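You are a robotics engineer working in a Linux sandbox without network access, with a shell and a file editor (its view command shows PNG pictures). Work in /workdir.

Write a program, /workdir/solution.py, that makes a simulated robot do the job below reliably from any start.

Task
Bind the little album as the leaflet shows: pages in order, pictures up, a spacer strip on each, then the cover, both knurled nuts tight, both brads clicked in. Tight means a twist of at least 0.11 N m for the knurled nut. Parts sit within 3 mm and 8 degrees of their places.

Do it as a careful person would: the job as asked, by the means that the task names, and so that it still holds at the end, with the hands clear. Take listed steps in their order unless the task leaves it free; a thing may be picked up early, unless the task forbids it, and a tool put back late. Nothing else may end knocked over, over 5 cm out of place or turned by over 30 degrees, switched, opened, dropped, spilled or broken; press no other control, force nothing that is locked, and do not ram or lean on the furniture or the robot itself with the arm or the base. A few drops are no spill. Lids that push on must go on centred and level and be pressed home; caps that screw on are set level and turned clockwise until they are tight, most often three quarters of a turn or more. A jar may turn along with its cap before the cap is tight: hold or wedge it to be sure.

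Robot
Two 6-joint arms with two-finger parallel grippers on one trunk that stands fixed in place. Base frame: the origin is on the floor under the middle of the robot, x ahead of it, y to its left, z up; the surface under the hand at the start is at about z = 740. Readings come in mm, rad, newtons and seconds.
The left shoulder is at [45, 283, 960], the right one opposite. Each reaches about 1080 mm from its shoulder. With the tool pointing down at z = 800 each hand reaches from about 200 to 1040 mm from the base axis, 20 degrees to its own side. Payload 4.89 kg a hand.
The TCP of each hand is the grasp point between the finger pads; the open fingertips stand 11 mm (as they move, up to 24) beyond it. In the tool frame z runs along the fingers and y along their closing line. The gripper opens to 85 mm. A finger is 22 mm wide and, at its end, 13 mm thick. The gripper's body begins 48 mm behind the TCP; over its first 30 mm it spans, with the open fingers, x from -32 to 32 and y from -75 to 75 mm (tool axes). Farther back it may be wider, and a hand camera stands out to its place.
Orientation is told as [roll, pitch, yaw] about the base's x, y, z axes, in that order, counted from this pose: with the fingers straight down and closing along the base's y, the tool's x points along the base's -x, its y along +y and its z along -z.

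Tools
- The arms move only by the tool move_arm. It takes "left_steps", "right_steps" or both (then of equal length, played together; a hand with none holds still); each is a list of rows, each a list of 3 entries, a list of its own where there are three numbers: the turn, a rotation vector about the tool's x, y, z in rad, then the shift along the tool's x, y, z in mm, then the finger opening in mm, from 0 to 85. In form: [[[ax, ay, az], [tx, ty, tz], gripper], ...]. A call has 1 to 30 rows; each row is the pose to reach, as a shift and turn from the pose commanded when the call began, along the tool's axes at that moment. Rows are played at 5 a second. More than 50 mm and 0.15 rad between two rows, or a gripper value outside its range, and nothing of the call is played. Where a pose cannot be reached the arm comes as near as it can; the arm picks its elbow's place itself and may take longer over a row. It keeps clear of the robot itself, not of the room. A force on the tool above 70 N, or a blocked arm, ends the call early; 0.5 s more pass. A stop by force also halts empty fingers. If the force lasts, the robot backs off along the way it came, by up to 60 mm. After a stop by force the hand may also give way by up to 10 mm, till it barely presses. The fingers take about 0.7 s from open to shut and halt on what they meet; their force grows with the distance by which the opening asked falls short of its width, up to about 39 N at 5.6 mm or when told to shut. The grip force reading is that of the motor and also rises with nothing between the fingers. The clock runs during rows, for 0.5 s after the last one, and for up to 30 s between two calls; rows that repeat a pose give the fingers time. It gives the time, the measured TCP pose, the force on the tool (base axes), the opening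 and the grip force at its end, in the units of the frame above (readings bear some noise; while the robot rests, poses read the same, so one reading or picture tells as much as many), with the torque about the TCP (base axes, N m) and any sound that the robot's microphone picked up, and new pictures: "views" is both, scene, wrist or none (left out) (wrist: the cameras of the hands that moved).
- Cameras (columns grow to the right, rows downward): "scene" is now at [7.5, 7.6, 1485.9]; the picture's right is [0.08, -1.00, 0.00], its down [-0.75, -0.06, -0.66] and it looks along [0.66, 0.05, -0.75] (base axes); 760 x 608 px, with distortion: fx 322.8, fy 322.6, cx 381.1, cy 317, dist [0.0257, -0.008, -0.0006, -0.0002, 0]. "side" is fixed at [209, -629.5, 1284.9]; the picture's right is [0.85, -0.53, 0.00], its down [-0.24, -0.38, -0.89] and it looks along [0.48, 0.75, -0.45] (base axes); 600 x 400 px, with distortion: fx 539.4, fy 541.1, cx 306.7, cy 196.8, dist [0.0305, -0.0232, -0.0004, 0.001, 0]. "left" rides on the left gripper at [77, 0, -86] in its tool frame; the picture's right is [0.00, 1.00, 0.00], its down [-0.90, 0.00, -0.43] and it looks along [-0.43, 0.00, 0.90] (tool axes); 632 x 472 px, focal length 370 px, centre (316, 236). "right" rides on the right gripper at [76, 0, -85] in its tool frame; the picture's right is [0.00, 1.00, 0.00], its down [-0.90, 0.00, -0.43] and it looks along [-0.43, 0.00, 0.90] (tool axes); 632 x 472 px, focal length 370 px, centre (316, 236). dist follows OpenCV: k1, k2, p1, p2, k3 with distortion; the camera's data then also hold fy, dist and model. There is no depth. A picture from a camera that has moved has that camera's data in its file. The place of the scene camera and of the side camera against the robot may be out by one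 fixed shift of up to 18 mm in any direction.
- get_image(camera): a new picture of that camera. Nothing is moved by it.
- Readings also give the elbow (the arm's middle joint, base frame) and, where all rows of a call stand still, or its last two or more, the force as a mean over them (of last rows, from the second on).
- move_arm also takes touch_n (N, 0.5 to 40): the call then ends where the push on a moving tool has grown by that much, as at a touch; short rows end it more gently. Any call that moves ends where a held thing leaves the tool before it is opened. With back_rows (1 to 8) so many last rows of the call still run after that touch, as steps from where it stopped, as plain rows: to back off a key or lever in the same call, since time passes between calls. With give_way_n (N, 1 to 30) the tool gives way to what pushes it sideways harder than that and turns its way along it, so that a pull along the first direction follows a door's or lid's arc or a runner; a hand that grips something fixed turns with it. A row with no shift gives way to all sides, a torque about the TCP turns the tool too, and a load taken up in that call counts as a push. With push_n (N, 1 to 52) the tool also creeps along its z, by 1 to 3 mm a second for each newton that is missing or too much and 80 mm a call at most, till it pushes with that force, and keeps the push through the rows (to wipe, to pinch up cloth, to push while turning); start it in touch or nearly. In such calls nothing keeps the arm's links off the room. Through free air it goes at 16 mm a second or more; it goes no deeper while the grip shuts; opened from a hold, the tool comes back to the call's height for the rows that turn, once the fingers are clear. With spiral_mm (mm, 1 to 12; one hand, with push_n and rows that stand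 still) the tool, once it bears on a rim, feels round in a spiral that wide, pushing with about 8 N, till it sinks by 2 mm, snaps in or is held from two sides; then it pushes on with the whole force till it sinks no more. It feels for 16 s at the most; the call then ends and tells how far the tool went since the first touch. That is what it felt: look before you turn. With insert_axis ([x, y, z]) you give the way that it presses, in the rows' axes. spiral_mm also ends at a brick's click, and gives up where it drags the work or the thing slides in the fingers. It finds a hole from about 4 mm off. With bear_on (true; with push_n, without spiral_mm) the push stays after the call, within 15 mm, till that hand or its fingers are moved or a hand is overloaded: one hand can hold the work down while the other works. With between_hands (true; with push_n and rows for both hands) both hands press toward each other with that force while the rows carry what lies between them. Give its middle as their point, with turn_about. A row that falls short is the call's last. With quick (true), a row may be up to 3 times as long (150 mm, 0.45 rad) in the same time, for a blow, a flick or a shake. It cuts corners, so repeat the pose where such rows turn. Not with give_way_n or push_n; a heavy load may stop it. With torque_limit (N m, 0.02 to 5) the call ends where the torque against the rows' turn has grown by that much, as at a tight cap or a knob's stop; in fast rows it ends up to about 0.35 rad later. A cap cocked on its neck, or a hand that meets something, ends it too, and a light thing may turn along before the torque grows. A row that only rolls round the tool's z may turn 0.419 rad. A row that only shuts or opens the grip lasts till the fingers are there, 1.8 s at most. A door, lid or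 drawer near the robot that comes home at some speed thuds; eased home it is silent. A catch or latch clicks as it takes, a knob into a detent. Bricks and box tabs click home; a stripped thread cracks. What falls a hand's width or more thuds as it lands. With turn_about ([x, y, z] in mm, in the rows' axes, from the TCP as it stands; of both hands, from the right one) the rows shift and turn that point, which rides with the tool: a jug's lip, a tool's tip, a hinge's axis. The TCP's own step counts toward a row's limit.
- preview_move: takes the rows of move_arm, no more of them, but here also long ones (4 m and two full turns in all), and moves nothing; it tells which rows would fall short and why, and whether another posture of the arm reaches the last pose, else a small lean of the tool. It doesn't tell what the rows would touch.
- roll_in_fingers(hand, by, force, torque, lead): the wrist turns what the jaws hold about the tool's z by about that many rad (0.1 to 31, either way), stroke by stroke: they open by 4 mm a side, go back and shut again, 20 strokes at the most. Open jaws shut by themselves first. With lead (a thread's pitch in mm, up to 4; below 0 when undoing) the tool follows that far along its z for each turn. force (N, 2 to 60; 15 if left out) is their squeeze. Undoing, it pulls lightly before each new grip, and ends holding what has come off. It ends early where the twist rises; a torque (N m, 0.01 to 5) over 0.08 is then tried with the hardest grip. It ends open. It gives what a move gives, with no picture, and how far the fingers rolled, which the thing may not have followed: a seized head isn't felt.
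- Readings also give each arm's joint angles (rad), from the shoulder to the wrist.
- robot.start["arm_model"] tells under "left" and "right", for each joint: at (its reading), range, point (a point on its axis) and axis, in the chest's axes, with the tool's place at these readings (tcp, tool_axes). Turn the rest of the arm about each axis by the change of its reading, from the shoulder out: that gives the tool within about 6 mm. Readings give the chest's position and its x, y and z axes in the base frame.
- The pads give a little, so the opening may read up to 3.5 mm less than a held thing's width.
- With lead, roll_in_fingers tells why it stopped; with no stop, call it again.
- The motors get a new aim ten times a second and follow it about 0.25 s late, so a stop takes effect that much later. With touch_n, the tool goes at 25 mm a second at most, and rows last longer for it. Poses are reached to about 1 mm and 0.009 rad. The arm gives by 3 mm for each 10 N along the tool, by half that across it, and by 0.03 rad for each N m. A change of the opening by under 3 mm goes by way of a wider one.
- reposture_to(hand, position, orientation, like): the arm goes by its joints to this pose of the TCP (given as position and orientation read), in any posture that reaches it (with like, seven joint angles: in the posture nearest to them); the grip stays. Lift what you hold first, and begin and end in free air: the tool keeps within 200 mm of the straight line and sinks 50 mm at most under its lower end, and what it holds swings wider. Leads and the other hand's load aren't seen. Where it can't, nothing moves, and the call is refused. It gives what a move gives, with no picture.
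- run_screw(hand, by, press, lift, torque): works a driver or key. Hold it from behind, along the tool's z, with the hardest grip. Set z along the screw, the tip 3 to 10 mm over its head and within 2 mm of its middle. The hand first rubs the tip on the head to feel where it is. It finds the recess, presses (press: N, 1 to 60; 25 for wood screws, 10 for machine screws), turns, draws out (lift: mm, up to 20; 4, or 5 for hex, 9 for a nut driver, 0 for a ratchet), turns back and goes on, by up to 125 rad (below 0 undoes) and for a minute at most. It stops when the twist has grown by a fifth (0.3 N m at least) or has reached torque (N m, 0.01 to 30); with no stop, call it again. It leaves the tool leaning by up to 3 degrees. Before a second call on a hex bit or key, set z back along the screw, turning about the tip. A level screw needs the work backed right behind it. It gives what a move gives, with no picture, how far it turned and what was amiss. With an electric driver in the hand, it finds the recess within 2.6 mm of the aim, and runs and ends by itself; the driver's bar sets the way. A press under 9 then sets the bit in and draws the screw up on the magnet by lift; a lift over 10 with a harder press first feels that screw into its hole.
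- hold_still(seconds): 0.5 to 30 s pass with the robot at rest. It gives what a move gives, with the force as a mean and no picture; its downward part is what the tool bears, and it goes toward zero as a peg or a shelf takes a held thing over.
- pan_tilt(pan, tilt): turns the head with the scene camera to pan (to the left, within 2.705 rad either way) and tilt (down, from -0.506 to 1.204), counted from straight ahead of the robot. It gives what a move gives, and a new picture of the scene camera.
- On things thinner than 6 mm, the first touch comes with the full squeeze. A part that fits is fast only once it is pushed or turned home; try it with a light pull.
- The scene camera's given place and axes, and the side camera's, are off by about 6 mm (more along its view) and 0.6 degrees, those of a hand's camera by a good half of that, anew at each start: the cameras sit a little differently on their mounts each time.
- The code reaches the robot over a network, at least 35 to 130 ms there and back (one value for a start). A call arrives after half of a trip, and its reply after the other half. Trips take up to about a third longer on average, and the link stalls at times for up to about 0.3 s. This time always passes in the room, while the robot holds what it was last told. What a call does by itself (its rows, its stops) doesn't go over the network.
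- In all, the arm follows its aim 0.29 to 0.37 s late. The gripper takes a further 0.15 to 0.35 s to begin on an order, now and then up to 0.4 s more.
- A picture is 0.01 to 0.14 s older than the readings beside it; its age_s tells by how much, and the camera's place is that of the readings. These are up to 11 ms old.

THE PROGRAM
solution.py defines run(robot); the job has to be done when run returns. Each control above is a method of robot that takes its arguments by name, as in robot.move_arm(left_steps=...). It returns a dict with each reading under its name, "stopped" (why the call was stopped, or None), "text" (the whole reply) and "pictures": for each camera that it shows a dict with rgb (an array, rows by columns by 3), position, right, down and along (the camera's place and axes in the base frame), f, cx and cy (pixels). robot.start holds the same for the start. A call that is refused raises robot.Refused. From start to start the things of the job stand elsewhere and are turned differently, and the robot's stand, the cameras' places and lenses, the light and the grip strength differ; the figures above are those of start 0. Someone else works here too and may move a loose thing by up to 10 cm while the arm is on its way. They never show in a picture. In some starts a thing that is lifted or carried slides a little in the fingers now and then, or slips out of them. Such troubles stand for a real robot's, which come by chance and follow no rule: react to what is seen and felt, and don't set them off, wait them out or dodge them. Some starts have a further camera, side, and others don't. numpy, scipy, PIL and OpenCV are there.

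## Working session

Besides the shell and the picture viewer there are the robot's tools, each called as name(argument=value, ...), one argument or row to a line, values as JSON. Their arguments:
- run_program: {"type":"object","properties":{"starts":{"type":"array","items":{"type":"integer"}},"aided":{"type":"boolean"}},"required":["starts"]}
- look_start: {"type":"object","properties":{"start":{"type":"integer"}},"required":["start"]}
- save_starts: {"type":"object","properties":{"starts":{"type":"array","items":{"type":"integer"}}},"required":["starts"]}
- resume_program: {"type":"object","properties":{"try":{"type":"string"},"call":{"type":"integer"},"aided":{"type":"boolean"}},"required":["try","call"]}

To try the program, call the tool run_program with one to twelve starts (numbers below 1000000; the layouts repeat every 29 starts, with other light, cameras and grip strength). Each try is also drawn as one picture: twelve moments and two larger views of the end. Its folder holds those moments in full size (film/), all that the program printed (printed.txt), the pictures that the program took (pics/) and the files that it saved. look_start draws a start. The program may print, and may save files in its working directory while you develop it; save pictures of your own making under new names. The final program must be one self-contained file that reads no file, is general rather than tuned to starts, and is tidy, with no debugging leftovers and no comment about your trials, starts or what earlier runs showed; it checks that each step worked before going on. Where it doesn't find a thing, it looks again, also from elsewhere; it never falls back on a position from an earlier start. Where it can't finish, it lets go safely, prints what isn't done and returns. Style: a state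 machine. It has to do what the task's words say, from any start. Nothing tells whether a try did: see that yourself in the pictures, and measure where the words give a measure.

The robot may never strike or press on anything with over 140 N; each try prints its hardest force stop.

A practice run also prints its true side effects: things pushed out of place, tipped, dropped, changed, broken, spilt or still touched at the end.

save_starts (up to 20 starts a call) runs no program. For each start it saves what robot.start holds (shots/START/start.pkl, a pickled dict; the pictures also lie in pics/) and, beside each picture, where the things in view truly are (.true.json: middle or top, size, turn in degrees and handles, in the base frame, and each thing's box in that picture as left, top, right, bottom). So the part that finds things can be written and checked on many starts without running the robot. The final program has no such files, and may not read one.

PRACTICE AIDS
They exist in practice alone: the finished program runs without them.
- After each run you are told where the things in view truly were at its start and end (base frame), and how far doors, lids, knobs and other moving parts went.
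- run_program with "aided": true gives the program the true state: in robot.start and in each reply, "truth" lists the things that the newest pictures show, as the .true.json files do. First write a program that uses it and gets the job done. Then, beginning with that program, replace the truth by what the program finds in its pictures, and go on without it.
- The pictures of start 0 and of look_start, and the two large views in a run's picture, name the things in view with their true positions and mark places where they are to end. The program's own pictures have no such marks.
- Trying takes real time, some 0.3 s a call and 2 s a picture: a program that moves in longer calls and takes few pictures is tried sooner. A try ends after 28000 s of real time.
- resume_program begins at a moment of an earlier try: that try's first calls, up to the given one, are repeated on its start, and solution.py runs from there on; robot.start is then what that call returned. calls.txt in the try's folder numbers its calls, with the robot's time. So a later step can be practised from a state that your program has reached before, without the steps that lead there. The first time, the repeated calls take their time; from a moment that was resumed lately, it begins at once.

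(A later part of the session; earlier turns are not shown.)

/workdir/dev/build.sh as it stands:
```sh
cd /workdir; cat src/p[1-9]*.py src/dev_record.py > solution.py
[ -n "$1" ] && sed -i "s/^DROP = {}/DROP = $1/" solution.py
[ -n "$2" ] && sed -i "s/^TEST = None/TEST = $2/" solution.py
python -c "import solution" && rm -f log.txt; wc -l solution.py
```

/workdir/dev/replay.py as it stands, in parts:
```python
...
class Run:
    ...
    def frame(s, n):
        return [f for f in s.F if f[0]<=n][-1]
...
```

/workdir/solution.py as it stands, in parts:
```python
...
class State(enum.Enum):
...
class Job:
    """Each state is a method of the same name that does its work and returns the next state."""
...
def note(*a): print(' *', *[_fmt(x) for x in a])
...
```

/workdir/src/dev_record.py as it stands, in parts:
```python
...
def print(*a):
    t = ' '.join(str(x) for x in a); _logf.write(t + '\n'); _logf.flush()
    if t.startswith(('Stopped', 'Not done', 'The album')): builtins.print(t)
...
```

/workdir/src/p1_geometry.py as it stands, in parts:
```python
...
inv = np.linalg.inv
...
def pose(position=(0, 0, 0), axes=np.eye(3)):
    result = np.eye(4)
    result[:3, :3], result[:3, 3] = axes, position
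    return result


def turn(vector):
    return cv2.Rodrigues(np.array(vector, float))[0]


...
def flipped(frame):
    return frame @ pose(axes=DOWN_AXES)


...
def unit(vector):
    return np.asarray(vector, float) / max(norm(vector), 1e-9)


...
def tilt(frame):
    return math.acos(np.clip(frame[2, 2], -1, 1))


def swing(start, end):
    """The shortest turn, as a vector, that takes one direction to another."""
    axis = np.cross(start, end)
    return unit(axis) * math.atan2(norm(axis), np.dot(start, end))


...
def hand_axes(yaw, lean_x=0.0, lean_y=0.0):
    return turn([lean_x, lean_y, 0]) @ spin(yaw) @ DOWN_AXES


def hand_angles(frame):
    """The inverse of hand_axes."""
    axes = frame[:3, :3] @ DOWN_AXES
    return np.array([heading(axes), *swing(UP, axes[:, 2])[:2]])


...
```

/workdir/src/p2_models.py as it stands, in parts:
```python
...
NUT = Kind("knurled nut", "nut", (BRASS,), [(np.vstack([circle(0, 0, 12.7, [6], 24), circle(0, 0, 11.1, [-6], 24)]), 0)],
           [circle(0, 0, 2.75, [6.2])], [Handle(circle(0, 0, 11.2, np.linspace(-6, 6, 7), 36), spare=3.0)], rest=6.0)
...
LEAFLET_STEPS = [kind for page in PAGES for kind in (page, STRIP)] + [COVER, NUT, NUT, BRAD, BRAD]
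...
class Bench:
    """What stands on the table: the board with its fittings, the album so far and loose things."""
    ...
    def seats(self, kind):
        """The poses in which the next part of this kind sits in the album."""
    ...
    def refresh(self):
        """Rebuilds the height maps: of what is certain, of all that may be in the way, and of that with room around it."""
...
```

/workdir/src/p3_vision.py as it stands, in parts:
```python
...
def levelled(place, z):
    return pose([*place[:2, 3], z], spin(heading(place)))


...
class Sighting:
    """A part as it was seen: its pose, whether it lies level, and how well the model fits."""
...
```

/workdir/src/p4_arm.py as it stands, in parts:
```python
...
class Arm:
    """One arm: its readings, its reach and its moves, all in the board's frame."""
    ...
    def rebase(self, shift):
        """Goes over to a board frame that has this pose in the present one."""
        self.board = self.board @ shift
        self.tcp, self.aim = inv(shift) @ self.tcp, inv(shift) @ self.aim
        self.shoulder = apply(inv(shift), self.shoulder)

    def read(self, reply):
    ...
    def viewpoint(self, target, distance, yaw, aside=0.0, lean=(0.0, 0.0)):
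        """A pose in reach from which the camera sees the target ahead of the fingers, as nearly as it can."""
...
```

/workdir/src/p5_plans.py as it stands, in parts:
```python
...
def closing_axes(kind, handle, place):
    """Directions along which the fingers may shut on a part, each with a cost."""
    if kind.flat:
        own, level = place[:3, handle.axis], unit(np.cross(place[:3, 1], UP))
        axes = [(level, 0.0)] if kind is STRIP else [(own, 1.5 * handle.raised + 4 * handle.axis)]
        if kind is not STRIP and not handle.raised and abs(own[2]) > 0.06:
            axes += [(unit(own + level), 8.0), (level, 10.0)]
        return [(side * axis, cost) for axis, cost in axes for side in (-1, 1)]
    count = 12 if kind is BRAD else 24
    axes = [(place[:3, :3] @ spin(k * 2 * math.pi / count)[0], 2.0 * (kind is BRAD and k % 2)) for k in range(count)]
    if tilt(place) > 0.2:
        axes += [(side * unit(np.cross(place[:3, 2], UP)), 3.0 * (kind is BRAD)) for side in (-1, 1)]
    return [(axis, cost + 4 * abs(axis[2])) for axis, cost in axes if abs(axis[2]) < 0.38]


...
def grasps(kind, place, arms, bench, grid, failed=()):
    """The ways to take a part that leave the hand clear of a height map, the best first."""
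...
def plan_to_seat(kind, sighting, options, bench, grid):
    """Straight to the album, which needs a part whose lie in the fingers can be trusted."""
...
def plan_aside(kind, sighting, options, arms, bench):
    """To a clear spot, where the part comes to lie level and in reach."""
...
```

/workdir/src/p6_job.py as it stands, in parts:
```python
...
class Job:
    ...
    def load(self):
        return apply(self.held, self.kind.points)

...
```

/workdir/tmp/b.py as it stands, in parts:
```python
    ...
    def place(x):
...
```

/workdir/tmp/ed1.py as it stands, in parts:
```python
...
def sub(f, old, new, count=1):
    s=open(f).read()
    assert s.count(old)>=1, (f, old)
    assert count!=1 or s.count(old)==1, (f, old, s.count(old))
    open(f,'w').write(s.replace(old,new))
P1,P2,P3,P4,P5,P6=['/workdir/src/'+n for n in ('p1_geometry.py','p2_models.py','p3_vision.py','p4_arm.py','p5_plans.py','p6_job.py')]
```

```bash
cd /workdir && cat src/dev_record.py dev/odd.sh dev/brief.py; cat tmp/t9.py; cat tmp/ed1.py | head -20; cat dev/off.py dev/replay.py
```

```text
# ---- development only: record the calls
import pickle, builtins, time as _time, traceback
DROP = {}
_logf = open('log.txt', 'w')
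def print(*a):
    t = ' '.join(str(x) for x in a); _logf.write(t + '\n'); _logf.flush()
    if t.startswith(('Stopped', 'Not done', 'The album')): builtins.print(t)
np.set_printoptions(suppress=True, linewidth=200, precision=2)
def _fmt(x):
    if isinstance(x, (float, np.floating)): return '%.3f' % x
    if isinstance(x, Sighting): return 'at %s yaw %.2f tilt %.2f level %s agr %.2f' % (x.place[:3, 3], heading(x.place), tilt(x.place), x.level, x.agreement)
    if isinstance(x, Plan):
        g = x.grasp; return '%s at %s ang %s w %.1f open %.1f cost %.1f -> %s %s yaw %.2f tilt %.2f' % (g.arm.side + ' PHOTO' * g.handle.raised, g.frame[:3, 3], hand_angles(g.frame), g.width, g.opening, g.cost, 'seat' if x.to_seat else 'ASIDE', x.goal[:3, 3], heading(x.goal), tilt(x.goal))
    return x
def note(*a): print(' *', *[_fmt(x) for x in a])
def _wrap_state(name):
    f = getattr(Job, name)
    def g(self):
        self.robot.step = len(self.bench.placed); self.robot.family = self.kind and self.kind.family; self.robot.tag = name; print(name.upper(), self.kind.name if self.kind else '', '#%d' % len(self.robot.calls))
        self.robot.frames.append((len(self.robot.calls), [(a.side, a.eye, a.board, a.felt) for a in self.arms], [(LEAFLET_STEPS.index(k), p) for k, p in self.bench.placed], self.held, self.sighting))
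        return f(self)
    setattr(Job, name, g)
for _s in State:
    if _s is not State.END: _wrap_state(_s.name.lower())
class Recorder:
    def __init__(s, robot):
        s._r = robot; s.start = robot.start; s.Refused = robot.Refused; s.calls = []; s.tag = ''; s.frames = []; s.drops = {}; s.step = 0; s.family = ''; s.rng = np.random.default_rng(int(robot.start['pictures']['scene']['rgb'].sum()))
        s.calls.append(('start', {}, s._pack(robot.start), ''))
    def _pack(s, r):
        r = dict(r)
        r['pictures'] = {k: {**v, 'rgb': cv2.imencode('.png', v['rgb'])[1]} for k, v in (r.get('pictures') or {}).items()}
        return r
    def __getattr__(s, name):
        f = getattr(s._r, name)
        def call(**kw):
            side = 'left' if 'left_steps' in kw else 'right'; drop = False
            if name == 'move_arm' and s.tag == 'carry' and 'views' in kw and s.drops.get(s.step, 0) < 1 and s.rng.random() < DROP.get(s.family, 0):
                rows = kw[side + '_steps']; k = int(s.rng.integers(0, max(1, len(rows) - 1))); drop = True; s.drops[s.step] = 1
                g = rows[0][2]; kw = dict(kw); kw[side + '_steps'] = [[a, b, g if i < k - 1 else min(85.0, g + 22)] for i, (a, b, _) in enumerate(rows[:k + 2])]
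            r = f(**kw)
            if drop: r = dict(r); r['stopped'] = 'the held thing left the tool'; r['text'] += '\nforced: the held thing left the tool'
            s.calls.append((name, kw, s._pack(r), s.tag))
            side = 'left' if 'left_steps' in kw else 'right'
            if name == 'move_arm':
                rows = kw[side + '_steps']
                print('   #%d t%.0f %s n%d g%.0f' % (len(s.calls) - 1, r['time_s'], side[0], len(rows), rows[-1][2]), {k: v for k, v in kw.items() if 'steps' not in k} or '',
                      r[side + '_position'], r[side + '_orientation'], 'w', r[side + '_grip_width'], r[side + '_grip_force'], 'F', r[side + '_wrist_force'], 'Tz', r[side + '_wrist_torque'][2],
                      [l[:110] for l in r['text'].split('\n') if not l.startswith(('left', 'right', 'chest', 'head', 'time', 'truth'))] or '')
            return r
        return call
TEST = None
if TEST:
    LEAFLET_STEPS[:] = TEST
    _plan = Job.plan
    def _skip(self):
        self.bench.placed.append((self.kind, pose([0, 0, 10]))); return State.NEXT_STEP
    Job.plan = _skip
_finish = Job.finish
def _measure(self):
    for x, y in POSTS if MEASURE else ():
        post = pose([x, y, COVER_TOP + 4.5 + tip_reach(22)], hand_axes(0)); arm = self.use_arm_for(x, y)
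        arm.travel(shifted(post, 20 * UP), self.bench, opening=31.0); arm.lower(post[2, 3], touch=3); arm.settle(post)
        def truth():
            return [t.get('yaw') for t in arm.reply.get('truth') or [] if t['name'] in ('knurled nut', 'front cover')]
        arm.play([arm.aim] * 8, views='wrist'); zero = arm.torque[2]; rows = [truth()]
        arm.grip(14.0)
        for k in range(14):
            arm.play([arm.aim @ pose(axes=spin(0.03))] * 6, views='wrist' if k % 3 == 1 else None)
            rows.append((round(heading(arm.tcp @ pose(axes=DOWN_AXES)), 3), round(arm.torque[2] - zero, 2), truth() if k % 3 == 1 else ''))
            if abs(arm.torque[2] - zero) > 0.26: break
        note('measure', rows); arm.grip(31.0)
    return _finish(self)
MEASURE = False
Job.finish = _measure
_run = run
def run(robot):
    rec = Recorder(robot); t = _time.process_time()
    try:
        _run(rec)
    except Exception:
        print(traceback.format_exc()); builtins.print(traceback.format_exc()[-600:])
    finally:
        print('cpu', _time.process_time() - t)
        for k in range(0, len(rec.calls), 200): pickle.dump(rec.calls[k:k + 200], open('calls%d.pkl' % (k // 200), 'wb'))
        pickle.dump([(n, a, p, h, None if g is None else g.place) for n, a, p, h, g in rec.frames], open('frames.pkl', 'wb'))
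cd /workdir; python dev/brief.py "$@" | sed 's/([^)]*)//g' | grep -v ": F \(SURVEY F \)\?\(~0\.[0-9]* \)\?P C \(St @*K\|Th @*Ti K\|Cl @*<snap#[0-9]*> K\) *\(B[-0-9.,]* *\)\?$" | grep -v "^LOC CAL $" | cut -c1-250
# one line per step of a run: the states it went through, with what is worth noting
import sys,re
for run in sys.argv[1:]:
    print('==',run); line=''; 
    AB=dict(FIND='F',PLAN='',PICK='P',CARRY='C',STACK='St',CHECK='K',SET_ASIDE='ASIDE',DRAG='DRAG',SURVEY='SURVEY',THREAD='Th',TIGHTEN='Ti',CLICK='Cl',LOCATE_BOARD='LOC',CALIBRATE='CAL',FINISH='FIN',GIVE_UP='GIVEUP')
    for l in open('/workdir/runs/'+run+'/log.txt'):
        w=l.split()
        if not w: continue
        if w[0]=='NEXT_STEP': print(line); line=w[-1]+' '
        elif w[0] in AB:
            if not line.split()[1:] and len(w)>2: line+=w[1][:6]+': '
            line+=AB[w[0]]+' ' if AB[w[0]] else ''
        elif l.startswith('   #'):
            if 'spiral_mm' in l: line+='@'
            if 'left the tool' in l: line+='LOST'+w[0]+' '
            m=re.search(r"heard: ([a-z ,]+)",l)
            if m: line+='<'+m.group(1)+w[0]+'> '
            if 'fell short' in l or 'falls short' in l or 'could not' in l: line+='SHORT'+w[0]+' '
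        elif l.startswith(' * check'): line+='(%s) '%re.sub(r'\s+',' ',l.split(' ',5)[5].strip())
        elif l.startswith(' * board'):
            v=[float(x) for x in re.search(r'\[(.*)\]',l).group(1).split()]
            if abs(v[0])+abs(v[1])>0.9: line+='B%.1f,%.1f '%(v[0],v[1])
        elif l.startswith(' * seen') and 'False' in l: line+='~%s '%re.search(r'tilt (\S+)',l).group(1)
        elif l.startswith(('Stopped','Traceback','The album','cpu')): line+=l.strip()+' '
    print(line)
# planner on the true layouts
exec(open('/workdir/dev/off.py').read())
import json
KIND={k.name:k for k in LEAFLET_STEPS}
for s in [int(a) for a in sys.argv[1:]] or range(29):
    st=pickle.load(open(f'shots/{s}/start.pkl','rb')); T={}
    for f in glob.glob(f'shots/{s}/pics/*.true.json'):
        for t in json.load(open(f))['things']:
            if t['name'] in KIND: T[t['name'],tuple(t['centre'])]=t
    B=np.array([t for t in T.values() if t['name']=='purple page'][0]['centre'])+[32,-152,-12.]
    arms=[Arm(types.SimpleNamespace(start=st),x) for x in('right','left')]
    for a in arms: a.rebase(pose(B))
    bench=Bench(); parts=[]
    for t in T.values():
        k=KIND[t['name']]; P=pose(np.array(t['centre'])-B,spin(math.radians(t['yaw']+90)))
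        if t['tilt']<2: P[2,3]=bench.support(k,P)+k.rest
        parts.append([k,P,t['tilt']])
    out=[]; t0=time.time()
    for k in LEAFLET_STEPS:
        p=min([p for p in parts if p[0] is k],key=lambda p:norm(p[1][:2,3])); parts=[q for q in parts if q is not p]
        m=np.zeros(bench.SHAPE,np.uint8)
        for q in parts: cv2.fillConvexPoly(m,cv2.convexHull(np.round(apply(q[1],q[0].points)[:,1::-1]-bench.ORIGIN[::-1]).astype(np.int32)),1)
        bench.loose=cv2.dilate(m,np.ones((3,3)))>0; bench.refresh(); P=p[1]; txt=''
        if p[2]>=2: txt='~'; P[2,3]=bench.support(k,P)+k.rest
        if True:
          for it in range(4):
            for a in arms: a.aim=pose([-200,a.sign*440,220],hand_axes(0))
            a=arms[int(P[1,3]>70)]; a.aim=a.viewpoint(P[:3,3],210,0)
            S=Sighting(P,p[2]<2 or it>0,1); R=None
            for grid in(bench.cautious,bench.fixed):
                o=grasps(k,P,arms,bench,grid); R=plan_to_seat(k,S,o,bench,grid) or plan_aside(k,S,o,arms,bench)
                if R: break
                if k is STRIP and grid is bench.cautious:
                    R=plan_drag(P,arms,bench)
                    if R: break
                txt+='!'
            if R is None: txt+='NONE%s'%P[:2,3]; break
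            if isinstance(R,tuple): P2=R[2]@inv(R[1])@P; txt+='drag%s>'%np.round(P2[:2,3]-P[:2,3]); P=P2; continue
            g=R.grasp; h=inv(g.frame)@P
            txt+=g.arm.side[0].upper()+('o%.0f'%h[0,3] if abs(h[0,3])>1 and not lean_of(g.frame)>0.01 else '')+('l%.1f'%lean_of(g.frame) if lean_of(g.frame)>0.01 else '')+('n' if g.opening-g.width<8 else '')+('p' if k is BRAD and g.width>20 else '')
            if R.to_seat: break
            txt+='>%d,%d>'%tuple(R.goal[:2,3]); P=levelled(R.goal,k.rest)
        out.append(k.name[0 if k.flat else -3]+':'+txt)
        bench.placed.append((k,R.goal if isinstance(R,Plan) and R.to_seat else bench.seats(k)[0]))
    print(s,B[:2],' '.join(out),'%.0fs'%(time.time()-t0),flush=True)
import re
def sub(f, old, new, count=1):
    s=open(f).read()
    assert s.count(old)>=1, (f, old)
    assert count!=1 or s.count(old)==1, (f, old, s.count(old))
    open(f,'w').write(s.replace(old,new))
P1,P2,P3,P4,P5,P6=['/workdir/src/'+n for n in ('p1_geometry.py','p2_models.py','p3_vision.py','p4_arm.py','p5_plans.py','p6_job.py')]
import sys,glob,time,pickle,types
sys.path.insert(0,'/workdir/dev')
from rec import *
exec(''.join(open(f).read() for f in sorted(glob.glob('/workdir/src/p[1-9]*.py'))))
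np.set_printoptions(suppress=True,linewidth=200,precision=2)
def mkview(arm,r): arm.read(r); return View(arm)
def truths(C):
    known={}
    for n,kw,r,tag in C:
        for t in r.get('truth') or []: known[t['name']]=t
    return np.array(known['purple page']['centre'])+[32,-152,-12.]
def overlay(v,kind,place,crop=True,size=300):
    im=cv2.resize(np.clip(v.image,0,255).astype(np.uint8),None,fx=3,fy=3,interpolation=cv2.INTER_CUBIC)
    for p in [p for p,_ in kind.solids]+kind.marks:
        cv2.polylines(im,[cv2.convexHull(np.round((v.project(apply(place,p))*3+1)*16).astype(np.int32))],True,(0,255,0),1,cv2.LINE_AA,4)
    if not crop: return im
    uv=v.project(apply(place,np.vstack([p for p,_ in kind.solids])))*3; c=(uv.min(0)+uv.max(0))/2; h=(uv.max(0)-uv.min(0)).max()/2+40
    return cv2.resize(cv2.getRectSubPix(im,(int(2*h),)*2,tuple(c)),(size,size),interpolation=cv2.INTER_AREA)
def dataset(fam):
    D=pickle.load(open(f'/workdir/tmp/data_{fam}.pkl','rb'))
    for d in D:
        A=Arm(types.SimpleNamespace(start=d['start']),d['side']); A.eye,A.board,A.felt=d['cal']
        d['views']=[mkview(A,r) for r in d['replies']]
    return D
def cropat(v,im,c,r,size=200):
    uv=v.project(c); h=int(r*v.focal/norm(c-v.camera[:3,3]))
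    return cv2.resize(cv2.getRectSubPix(im,(2*h,2*h),tuple(uv)),(size,size),interpolation=cv2.INTER_NEAREST)
# exec after dev/off.py: rebuild the views of a recorded run
class Run:
    def __init__(s, name):
        s.dir='/workdir/runs/'+name; s.C=load(s.dir); s.F=pickle.load(open(s.dir+'/frames.pkl','rb'))
    def frame(s, n):
        return [f for f in s.F if f[0]<=n][-1]
    def arm(s, n, side=None):
        name,kw,r,tag=s.C[n]; side=side or ('left' if 'left_steps' in kw else 'right')
        A=Arm(types.SimpleNamespace(start=s.C[0][2]),side)
        for sd,eye,board,felt in s.frame(n)[1]:
            if sd==side: A.eye=eye; A.rebase(board); A.felt=felt
        A.read(r); A.aim=A.tcp.copy()
        return A
    def view(s,n): return View(s.arm(n))
    def bench(s,n):
        b=Bench(); b.placed=[(LEAFLET_STEPS[i],p) for i,p in s.frame(n)[2]]; b.refresh(); return b
def evid(v,kind,bench,place,size=300):
    layers,w=v.evidence(kind,bench)
    im=np.dstack([layers[...,0]*w, (1-w)*0.4+layers[...,0]*w, layers[...,0]*w])*255
    old=v.image; v.image=im; o=overlay(v,kind,place,size=size); v.image=old
    return o
```

```bash
cd /workdir && time python tmp/t9.py 2>&1 | cut -c1-260
```

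```text
0 [733. 105.] r:L s:Rl0.4>80,-30>R y:L s:R b:L s:R g:L s:~R>-20,-150>R p:L s:~R>30,-310>R f:L n:R n:R r:R r:R 14s
1 [833. -95.] r:Ll0.2 s:Ll0.5>-90,50>R y:R s:R b:Ll0.2 s:R g:Ll0.2 s:~R>50,-150>R p:R s:Ro14 f:Ll0.2 n:R n:R r:~!Rl0.2p>80,-150>R r:R 14s
2 [833.   5.] r:L s:R y:L s:~R>-80,-150>R b:L s:R g:L s:~R>-80,-150>R p:L s:R f:L n:Rl0.2>60,-150>R n:R>-120,-150>L r:R r:R 15s
3 [733.  55.] r:L s:Rl0.1 y:L s:R b:L s:Ro14 g:L s:R p:L s:~R>-10,-310>R f:L n:R n:R r:R r:~R 13s
4 [633. -95.] r:L s:~R>80,-50>R y:L s:drag[-7.  7.]>Ro-30n>-150,40>R b:L s:R g:L s:~R>-140,-280>R p:L s:~R>50,-310>R f:L n:R n:R r:R r:R 18s
5 [733.   5.] r:L s:R y:L s:~R>-60,-150>R b:L s:R g:L s:R p:L s:~R>-150,-300>R f:L n:R n:R r:Rn r:R 14s
6 [683.  55.] r:L s:R y:L s:Ro40n>50,-150>R b:L s:R g:L s:R p:L s:R f:L n:R n:R r:R r:Rl0.2 19s
7 [633.   5.] r:L s:R y:L s:R b:L s:R g:L s:R p:L s:R f:L n:R n:R r:R r:R 20s
8 [833. 105.] r:L s:~Rl0.5>-90,-50>L y:L s:Ro21>-60,-150>L b:L s:Rl0.1>-60,-150>L g:L s:~R>-60,-150>L p:L s:~R>-60,-150>L f:L n:Rl0.2>-90,-50>L n:R>-60,-150>L r:R r:Lo-5 20s
9 [733.   5.] r:L s:R y:L s:R b:L s:Ro21 g:L s:drag[30.  1.]>R p:L s:drag[  2. -30.]>R f:L n:R n:R r:R r:R 15s
10 [733.   5.] r:L s:R y:L s:Ro7 b:L s:R g:L s:R p:L s:~R>-10,-310>R f:L n:R n:R r:R r:R 14s
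11 [683.   5.] r:L s:R y:L s:R b:L s:R g:L s:R p:L s:~R>-10,-310>R f:L n:R n:~Rl0.2>50,-310>R r:R r:R 18s
12 [683. -45.] r:Lo7 s:R y:L s:Ro-7 b:L s:drag[-28.  10.]>R g:L s:R p:L s:R f:L n:R n:R r:Ro-5 r:R 17s
13 [733. 105.] r:L s:Ro7 y:L s:Ro21 b:L s:R g:L s:R p:L s:~R>-10,-310>R f:L n:R n:R r:L r:R 15s
14 [683. -95.] r:L s:Ro14n y:Lo-7n s:R b:L s:~R>-60,-150>R g:L s:R p:L s:L f:L n:R n:R r:R r:R 26s
15 [633. -95.] r:L s:R y:L s:~R>-120,-150>R b:L s:R g:L s:~R>0,-310>R p:L s:~R>-150,-300>R f:L n:R n:R r:R r:R 21s
16 [683.  55.] r:L s:R y:L s:R b:L s:R g:L s:R p:L s:~R>-10,-310>R f:L n:R n:~Rl0.2>70,-250>R r:R r:R 20s
17 [683. -95.] r:L s:Ro14 y:L s:~R>-90,-50>R b:L s:~R>-110,-150>R g:L s:R p:L s:R f:L n:R n:R r:R r:R 23s
18 [783. -95.] r:L s:R y:L s:~R>60,-150>R b:L s:~R>60,-250>R g:L s:~R>70,-260>R p:L s:R f:L n:R n:R r:R r:R 17s
19 [783. -45.] r:L s:~R>-140,-50>R y:L s:Ro-7 b:L s:R g:L s:R p:L s:Rn f:L n:R n:R r:R r:~R 22s
20 [733.   5.] r:L s:R y:L s:R b:L s:~R>-120,-150>R g:L s:R p:L s:R f:L n:R n:R r:R r:R 15s
21 [633. -45.] r:L s:R y:L s:R b:L s:R g:L s:R p:L s:R f:L n:R n:R r:~Rp r:R 13s
22 [833.  55.] r:L s:L y:L s:Rl0.1 b:L s:Rl0.1 g:L s:~R>-60,-150>L p:L s:~R>-60,-150>L f:L n:R>-50,-150>L n:R>-60,-150>L r:~Rl0.2 r:R 19s
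23 [683.   5.] r:L s:Ro14 y:L s:R b:L s:R g:L s:R p:L s:Ro14 f:L n:R n:R r:R r:R 13s
24 [833. -95.] r:Ll0.2 s:Ll0.4>-90,0>R y:R s:~R>-120,-150>R b:Ll0.2 s:~R>50,-150>R g:Ll0.2 s:R p:R s:~R>-10,-310>R f:Ll0.2 n:R n:R r:R r:Rl0.2 15s
25 [733. 105.] r:L s:R y:L s:R b:L s:~R>-120,-150>R g:L s:R p:L s:R f:L n:R n:R r:R r:R 15s
26 [833. 105.] r:L s:L y:L s:Rl0.4>-90,-20>L b:L s:L g:L s:L p:L s:R>-10,-150>L f:L n:Rl0.4>-10,-150>L n:R>-120,-150>L r:Rl0.4>-10,-150>R r:R>-10,-150>L 20s
27 [833.  55.] r:L s:~R>-50,-150>L y:L s:~R>-120,-60>L b:L s:L g:L s:~R>-60,-150>L p:L s:~R>-60,-150>L f:L n:Rl0.4>-90,10>L n:R>-60,-150>L r:R r:~Rl0.4 16s
28 [733.  55.] r:L s:R y:L s:Ro30>-10,-250>R b:L s:R g:L s:R p:L s:~R>-10,-310>R f:L n:R n:R r:R r:Rl0.2 15s
real	8m21.062s
user	8m19.593s
sys	0m0.271s
```

```bash
cd /workdir && cat tmp/t24.py tmp/nutlib.py; ls tmp/*.py | tr '\n' ' '; cat dev/exp_ladder.py
```

```text
exec(open('tmp/nutlib.py').read())
for d in nuts():
    s=fit_part(NUT,d['views'],d['bench'],pose(d['seen']))
    if abs(d['tilt']-math.degrees(tilt(s.place)))>3 or s.agreement<0.9 or d['tilt']>3:
        print(d['run'],d['ns'],'tilt true',d['tilt'],'seen %.0f'%math.degrees(tilt(s.place)),s.level,'err',s.place[:3,3]-d['true'],'agr %.2f'%s.agreement,flush=True)
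exec(open('dev/off.py').read()); exec(open('dev/replay.py').read())
def nuts():
    D=pickle.load(open('tmp/nuts.pkl','rb'))
    while D:
        d=D.pop(0)
        for r in d['replies']:
            for v in r['pictures'].values(): v['rgb']=cv2.imdecode(v['rgb'],1)
        A=Arm(types.SimpleNamespace(start=d['start']),d['side']); A.eye,A.board,A.felt=d['cal']
        d['views']=[mkview(A,r) for r in d['replies']]
        b=Bench(); b.placed=[(LEAFLET_STEPS[i],p) for i,p in d['placed']]; b.refresh(); d['bench']=b
        yield d
tmp/a.py tmp/a1.py tmp/a2.py tmp/a3.py tmp/a4.py tmp/a5.py tmp/b.py tmp/c.py tmp/cal0.py tmp/cal1.py tmp/col.py tmp/collect.py tmp/d.py tmp/e.py tmp/e1.py tmp/e2.py tmp/ed1.py tmp/l.py tmp/mkdata.py tmp/nutlib.py tmp/r.py tmp/summ.py tmp/summ2.py tmp/t1.py tmp/t10.py tmp/t2.py tmp/t20.py tmp/t21.py tmp/t22.py tmp/t23.py tmp/t24.py tmp/t25.py tmp/t26.py tmp/t3.py tmp/t4.py tmp/t5.py tmp/t6.py tmp/t7.py tmp/t8.py tmp/t9.py 
LEAFLET_STEPS[:] = LEAFLET_STEPS[:-2]
def _exp(self):
    for k, (x, y) in enumerate(POSTS):
        post = pose([x, y, COVER_TOP + 4.5 + tip_reach(22)], hand_axes(0)); arm = self.use_arm_for(x, y)
        arm.travel(shifted(post, 20 * UP), self.bench, opening=31.0); arm.lower(post[2, 3], touch=3); arm.settle(post)
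        def truth():
            arm.play([arm.aim], views='wrist')
            return [(t.get('yaw'), t['centre'][2]) for t in arm.reply.get('truth') or [] if t['name'] == 'front cover' or t['name'] == 'knurled nut' and abs((inv(arm.board) @ [*t['centre'], 1])[1] - y) < 5]
        def mean(n=6):
            v = []
            for _ in range(n): arm.play([arm.aim]); v.append(arm.torque[2])
            return np.round(v, 2)
        def said(r):
            return [l for l in r['text'].split('\n') if not l.startswith(('left', 'right', 'chest', 'head', 'truth', 'time'))]
        note('measure start', truth(), mean())
        if k == 1:
            for tq in (0.11, 0.13, 0.18):
                r = self.robot.roll_in_fingers(hand=arm.side, by=3.0, force=39, torque=tq, lead=0.8); arm.read(r); arm.aim = arm.tcp.copy(); arm.opening = 31.0
                note('measure roll', tq, said(r), truth())
        for limit in (0.05, 0.08, 0.11, 0.14, 0.17, 0.2, 0.24, 0.28, 0.33, 0.4, 0.5, 0.6):
            if arm.twist(arm.aim) < -1.2: arm.roll(-math.pi)
            arm.settle(pose(post[:3, 3], hand_axes(hand_angles(arm.aim)[0])), within=0.7)
            arm.grip(0.0); w0 = arm.width; a0 = hand_angles(arm.tcp)[0]
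            st = arm.roll(1.2, step=0.04, lead=THREAD_PITCH, torque_limit=limit); t1 = arm.torque[2]; w1 = arm.width; g = arm.grip_force
            a1 = hand_angles(arm.tcp)[0]; heard = [l for l in said(arm.reply) if 'torque grew' not in l]
            m = mean(2); arm.grip(31.0)
            note('measure', limit, 'hand turned %.0f' % math.degrees(wrap(a0 - a1)), 'w', w0, w1, 'g', g, 'T', t1, m, st[:20], heard, truth())
    return State.END
Job.finish = _exp
```

```bash
cd /workdir && time python tmp/t24.py 2>&1 | cut -c1-200
```

```text
018_start40 [265, 266] tilt true 29 seen 37 False err [-0.49 -0.3   1.26] agr 0.91
021_start31 [473, 474] tilt true 0 seen 0 True err [ 0.82 -0.2   0.1 ] agr 0.87
021_start31 [483, 484] tilt true 0 seen 0 True err [ 0.88 -0.18  0.1 ] agr 0.81
021_start31 [493, 494] tilt true 0 seen 0 True err [ 0.94 -0.21  0.1 ] agr 0.83
021_start35 [491, 492] tilt true 180 seen 180 True err [-0.21 -0.1   0.2 ] agr 0.89
021_start35 [519, 520] tilt true 180 seen 180 True err [0.01 0.43 0.2 ] agr 0.91
021_start35 [530, 531] tilt true 180 seen 180 True err [-0.37  0.59 -0.5 ] agr 0.88
021_start35 [633, 634] tilt true 180 seen 168 False err [-0.34 -0.95 -2.42] agr 0.93
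021_start35 [724, 725] tilt true 180 seen 168 False err [ 0.43 -0.71 -2.07] agr 0.93
021_start35 [814, 815] tilt true 180 seen 167 False err [ 0.3  -0.96 -1.65] agr 0.93
021_start35 [903, 904] tilt true 180 seen 164 False err [ 0.01 -0.29 -1.54] agr 0.93
021_start35 [906, 907] tilt true 180 seen 168 False err [-0.   -0.29 -1.88] agr 0.94
021_start35 [996, 997] tilt true 180 seen 167 False err [ 0.29 -0.03 -1.67] agr 0.93
021_start35 [1087, 1088] tilt true 180 seen 165 False err [-0.11 -0.11 -1.8 ] agr 0.94
021_start35 [1177, 1178] tilt true 180 seen 168 False err [ 0.52 -0.34 -2.58] agr 0.94
021_start35 [1267, 1268] tilt true 180 seen 168 False err [-0.34 -0.32 -2.2 ] agr 0.94
021_start35 [1356, 1357] tilt true 180 seen 149 False err [ 1.35  0.6  -0.8 ] agr 0.94
021_start35 [1359, 1360] tilt true 180 seen 166 False err [ 0.2  -0.18 -1.5 ] agr 0.93
021_start35 [1448, 1449] tilt true 180 seen 168 False err [ 0.39 -1.01 -2.25] agr 0.94
021_start42 [325, 326] tilt true 33 seen 37 False err [-0.   -0.12  0.4 ] agr 0.97
021_start43 [531, 532] tilt true 0 seen 0 True err [0.31 0.23 0.1 ] agr 0.89
021_start43 [545, 546] tilt true 5 seen 0 True err [ 0.48 -0.24 -0.9 ] agr 0.89
021_start43 [551, 552] tilt true 5 seen 0 True err [ 0.48 -0.17 -0.9 ] agr 0.96
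021_start43 [556, 557] tilt true 5 seen 0 True err [ 0.32 -0.19 -0.9 ] agr 0.96
021_start43 [562, 563] tilt true 5 seen 0 True err [ 0.26 -0.36 -0.9 ] agr 0.95
021_start43 [568, 569] tilt true 5 seen 0 True err [ 0.43 -0.18 -0.9 ] agr 0.97
021_start43 [574, 575] tilt true 5 seen 0 True err [ 0.46 -0.01 -0.9 ] agr 0.96
021_start43 [580, 581] tilt true 5 seen 0 True err [ 0.33 -0.37 -0.9 ] agr 0.95
021_start43 [586, 587] tilt true 5 seen 0 True err [ 0.51 -0.21 -0.9 ] agr 0.94
021_start43 [592, 593] tilt true 5 seen 0 True err [ 0.39 -0.19 -0.9 ] agr 0.93
021_start43 [598, 599] tilt true 5 seen 0 True err [ 0.23 -0.04 -0.9 ] agr 0.97
021_start43 [604, 605] tilt true 5 seen 0 True err [ 0.42 -0.05 -0.9 ] agr 0.95
021_start43 [610, 611] tilt true 5 seen 0 True err [ 0.32  0.08 -0.9 ] agr 0.97
021_start43 [616, 617] tilt true 5 seen 0 True err [ 0.26  0.24 -0.9 ] agr 0.97
022_start42 [26, 27] tilt true 0 seen 13 False err [-0.17  0.66  1.48] agr 0.95
022_start42 [51, 52] tilt true 146 seen 44 False err [-1.3   0.71 -1.81] agr 0.86
022_start42 [63, 64] tilt true 180 seen 180 True err [-0.58  0.54  0.2 ] agr 0.85
022_start42 [73, 74] tilt true 180 seen 180 True err [-0.19  0.36  0.2 ] agr 0.85
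022_start42 [84, 85] tilt true 180 seen 180 True err [0.02 0.51 0.2 ] agr 0.85
022_start42 [94, 95] tilt true 180 seen 180 True err [-0.62  0.29  0.2 ] agr 0.83
022_start42 [107, 108] tilt true 180 seen 180 True err [-0.84  0.5   0.2 ] agr 0.85
022_start42 [120, 121] tilt true 180 seen 180 True err [-0.18  0.17  0.2 ] agr 0.84
022_start42 [133, 134] tilt true 180 seen 180 True err [-0.48  0.49  0.2 ] agr 0.85
022_start42 [143, 144] tilt true 180 seen 180 True err [-0.39  0.03  0.2 ] agr 0.85
022_start42 [154, 155] tilt true 180 seen 180 True err [-0.46  0.03  0.2 ] agr 0.85
022_start42 [164, 165] tilt true 180 seen 180 True err [-0.66  0.37  0.2 ] agr 0.84
022_start42 [175, 176] tilt true 180 seen 180 True err [-0.43  0.26  0.2 ] agr 0.84
022_start42 [185, 186] tilt true 180 seen 180 True err [-0.3   0.25  0.2 ] agr 0.84
022_start42 [195, 196] tilt true 180 seen 180 True err [-1.27  0.74  0.2 ] agr 0.85
023_start42 [299, 300] tilt true 0 seen 0 True err [-0.04  0.13  0.1 ] agr 0.87
real	1m8.354s
user	1m18.492s
sys	0m0.651s
```

```bash
cd /workdir && cat > tmp/t30.py <<'E'
# planner for an upside-down nut
exec(open('/workdir/dev/off.py').read())
import json
for s in (0,1,7,8):
    st=pickle.load(open(f'shots/{s}/start.pkl','rb')); T={}
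    for f in glob.glob(f'shots/{s}/pics/*.true.json'):
        for t in json.load(open(f))['things']: T[t['name']]=t
    B=np.array(T['purple page']['centre'])+[32,-152,-12.]
    arms=[Arm(types.SimpleNamespace(start=st),x) for x in('right','left')]
    for a in arms: a.rebase(pose(B))
    bench=Bench()
    for k in LEAFLET_STEPS[:11]: bench.placed.append((k,bench.seats(k)[0]))
    bench.refresh()
    for xy in ((-80,-150),(2,-78),(-60,20)):
        P=flipped(pose([*xy,6.0]))
        print('layout',s,xy)
        for it in range(5):
            for a in arms: a.aim=pose([-200,a.sign*440,220],hand_axes(0))
            a=arms[int(P[1,3]>70)]; a.aim=a.viewpoint(P[:3,3],180,0)
            S=Sighting(P,tilt(P)<0.1,1); t0=time.time()
            o=grasps(NUT,P,arms,bench,bench.cautious); R=plan_to_seat(NUT,S,o,bench,bench.cautious) or plan_aside(NUT,S,o,arms,bench)
            if R is None: print('  none',len(o)); break
            g=R.grasp; fr=R.goal@inv(inv(g.frame)@P)
            print('  ',g.arm.side,'grasp',g.frame[:3,3],hand_angles(g.frame),'cost %.1f'%g.cost,'seat' if R.to_seat else 'aside',R.goal[:3,3],'tilt %.2f'%tilt(R.goal),hand_angles(fr),'%.1fs'%(time.time()-t0))
            if R.to_seat: break
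            t=tilt(R.goal)
            # settles to the nearest stable attitude
            ax=R.goal[:3,2]
            if t<0.8: P=levelled(R.goal,6.0)
            elif t>math.pi-0.8: P=flipped(levelled(flipped(R.goal),6.0))
            else:
                P=pose([*R.goal[:2,3],11.2],turn(swing(ax,unit(ax*[1,1,0])))@R.goal[:3,:3])
E
time python tmp/t30.py
```

```text
layout 0 (-80, -150)Traceback (most recent call last):
  File "/workdir/tmp/t30.py", line 21, in <module>
    o=grasps(NUT,P,arms,bench,bench.cautious); R=plan_to_seat(NUT,S,o,bench,bench.cautious) or plan_aside(NUT,S,o,arms,bench)
  File "<string>", line 1090, in grasps
  File "<string>", line 1058, in grasp_at
    ainv = _umath_linalg.inv(a, signature=signature)
    raise LinAlgError("Singular matrix")
numpy.linalg.LinAlgError: Singular matrix

real	0m2.176s
user	0m2.184s
sys	0m0.174s
```

```bash
cd /workdir && python - <<'E'
exec(open('tmp/ed1.py').read())
sub(P5,"    if tilt(place) > 0.2:\n        axes +=","    if abs(place[2, 2]) < 0.98:\n        axes +=")
E
time python tmp/t30.py
```

```text
layout 0 (-80, -150)
   right grasp [ -62.72 -154.63   25.21] [-0.26  0.19  0.72] cost 6.4 aside [ -70.   -150.     13.09] tilt 1.64 [ 0.    0.   -0.75] 1.0s
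   right grasp [ -56.95 -150.     25.21] [ 0.   -0.    0.75] cost 3.7 aside [ -60.   -150.     11.37] tilt 0.07 [-0.   -0.   -0.75] 0.6s
   right grasp [ -60.   -150.     27.12] [-0.  0.  0.] cost 0.3 seat [ 20. -36.  52.] tilt 0.00 [0.26 0.   0.  ] 4.8s
layout 0 (2, -78)
   right grasp [  6.63 -95.28  25.21] [-1.31  0.72  0.19] cost 6.7 aside [-90.   -50.    13.09] tilt 1.64 [-0.   -0.   -0.75] 1.0s
   right grasp [-83.52 -50.    26.52] [ 0.  -0.   0.4] cost 3.5 aside [-90.   -50.    13.21] tilt 0.42 [-0.   -0.   -0.75] 0.7s
   right grasp [-90.   -50.    27.12] [-0.  0.  0.] cost 0.3 seat [ 20. -36.  52.] tilt 0.00 [0.26 0.   0.  ] 3.1s
layout 0 (-60, 20)
   right grasp [-77.28  15.37  25.21] [ 0.26  0.19 -0.72] cost 6.5 aside [-90.    20.    14.88] tilt 1.64 [-0.52  0.37  0.65] 0.8s
   right grasp [-101.3    26.52   25.21] [-0.52 -0.37 -0.65] cost 3.9 aside [-90.    10.    11.37] tilt 0.07 [-1.57  0.75  0.  ] 0.5s
   right grasp [-90.    10.    27.12] [-0.  0.  0.] cost 0.3 seat [20. 36. 52.] tilt 0.00 [0.26 0.   0.  ] 4.3s
layout 1 (-80, -150)
   right grasp [ -62.72 -154.63   25.21] [-0.26  0.19  0.72] cost 6.4 aside [ -70.   -150.     13.09] tilt 1.64 [ 0.    0.   -0.75] 0.9s
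   right grasp [ -63.52 -150.     26.52] [ 0.  -0.   0.4] cost 3.5 aside [ -60.   -150.     13.21] tilt 0.42 [-0.   -0.   -0.75] 0.4s
   right grasp [ -60.   -150.     27.12] [-0.  0.  0.] cost 0.3 seat [ 20. -36.  52.] tilt 0.00 [0.26 0.   0.  ] 2.2s
layout 1 (2, -78)
   right grasp [  6.63 -95.28  25.21] [-1.31  0.72  0.19] cost 6.7 aside [-90.   -50.    13.09] tilt 1.64 [-0.   -0.   -0.75] 0.7s
   right grasp [-83.52 -50.    26.52] [ 0.  -0.   0.4] cost 3.5 aside [-90.   -50.    13.21] tilt 0.42 [-0.   -0.   -0.75] 0.6s
   right grasp [-90.   -50.    27.12] [-0.  0.  0.] cost 0.3 seat [ 20. -36.  52.] tilt 0.00 [0.26 0.   0.  ] 2.7s
layout 1 (-60, 20)
   right grasp [-77.28  15.37  25.21] [ 0.26  0.19 -0.72] cost 6.5 aside [-90.    20.    14.88] tilt 1.64 [-0.52  0.37  0.65] 0.6s
   right grasp [-101.3    26.52   25.21] [-0.52 -0.37 -0.65] cost 3.9 aside [-90.    20.    11.37] tilt 0.07 [ 1.57 -0.75  0.  ] 0.3s
   right grasp [-90.    20.    27.12] [-0.  0.  0.] cost 0.3 seat [20. 36. 52.] tilt 0.00 [0.26 0.   0.  ] 3.3s
layout 7 (-80, -150)
   right grasp [ -62.72 -154.63   25.21] [-0.26  0.19  0.72] cost 6.4 aside [ -70.   -150.     13.09] tilt 1.64 [ 0.    0.   -0.75] 1.0s
   right grasp [ -56.95 -150.     25.21] [ 0.   -0.    0.75] cost 3.6 aside [ -60.   -150.     11.37] tilt 0.07 [-0.   -0.   -0.75] 0.4s
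   right grasp [ -60.   -150.     27.12] [-0.  0.  0.] cost 0.3 seat [ 20. -36.  52.] tilt 0.00 [0.26 0.   0.  ] 2.6s
layout 7 (2, -78)
   right grasp [  6.63 -95.28  25.21] [-1.31  0.72  0.19] cost 6.7 aside [-90.   -50.    13.09] tilt 1.64 [-0.   -0.   -0.75] 0.8s
   right grasp [-83.52 -50.    26.52] [ 0.  -0.   0.4] cost 3.5 aside [-90.   -50.    13.21] tilt 0.42 [-0.   -0.   -0.75] 0.4s
   right grasp [-90.   -50.    27.12] [-0.  0.  0.] cost 0.3 seat [ 20. -36.  52.] tilt 0.00 [0.26 0.   0.  ] 2.5s
layout 7 (-60, 20)
   right grasp [-77.28  15.37  25.21] [ 0.26  0.19 -0.72] cost 6.5 aside [-90.    20.    14.28] tilt 1.64 [-0.    0.    0.75] 0.6s
   right grasp [-103.05   20.     25.21] [-0.   -0.   -0.75] cost 3.7 aside [-90.    20.    11.37] tilt 0.07 [ 1.57 -0.75  0.  ] 0.4s
   right grasp [-90.    20.    27.12] [-0.  0.  0.] cost 0.3 seat [20. 36. 52.] tilt 0.00 [0.26 0.   0.  ] 2.5s
layout 8 (-80, -150)
   right grasp [ -97.28 -154.63   25.21] [ 0.26  0.19 -0.72] cost 6.5 aside [ -70.   -150.     13.09] tilt 1.64 [-1.05  0.65  0.38] 0.9s
   right grasp [ -76.52 -138.7    25.21] [-1.05 -0.65 -0.38] cost 4.1 aside [ -60.   -150.     11.37] tilt 0.07 [-1.05  0.65  0.37] 0.4s
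   left grasp [ -60.   -150.     27.11] [-0.79  0.    0.  ] cost 2.1 seat [ 20. -36.  52.] tilt 0.00 [-1.05  0.    0.  ] 3.3s
layout 8 (2, -78)
   right grasp [  6.63 -95.28  25.21] [-1.31  0.72  0.19] cost 6.7 aside [-90.   -50.    13.09] tilt 1.64 [-0.   -0.   -0.75] 0.9s
   left grasp [-83.52 -50.    26.52] [ 0.  -0.   0.4] cost 5.2 aside [-90.   -50.    13.21] tilt 0.42 [-0.   -0.   -0.75] 0.5s
   left grasp [-90.   -50.    27.11] [-0.79  0.    0.  ] cost 1.8 seat [ 20. -36.  52.] tilt 0.00 [-0.52  0.    0.  ] 2.8s
layout 8 (-60, 20)
   right grasp [-77.28  15.37  25.21] [ 0.26  0.19 -0.72] cost 6.5 aside [-90.    20.    14.88] tilt 1.64 [-1.05  0.65  0.38] 0.6s
   left grasp [-96.52  31.3   25.21] [-1.05 -0.65 -0.38] cost 5.1 aside [-90.    20.    11.37] tilt 0.07 [ 1.57 -0.75  0.  ] 0.5s
   left grasp [-90.    20.    27.11] [-0.79  0.    0.  ] cost 1.6 seat [20. 36. 52.] tilt 0.00 [-0.52  0.    0.  ] 3.8s
real	0m55.150s
user	0m54.837s
sys	0m0.295s
```

```bash
cd /workdir && cat > dev/exp_flip.py <<'E'
LEAFLET_STEPS[:] = [NUT, NUT]
_plan0 = Job.plan
def _p(self):
    if self.plans == 0:
        self.sighting.place = flipped(self.sighting.place); self.sighting.level = False
    nxt = _plan0(self)
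    if nxt is State.PICK and self.route.to_seat:
        note('upright after', self.plans)
        return State.END
    return nxt
Job.plan = _p
E
sh dev/build.sh && cat dev/exp_flip.py >> solution.py && python -c "import solution" && rm -f log.txt
```

```text
1786 solution.py
```

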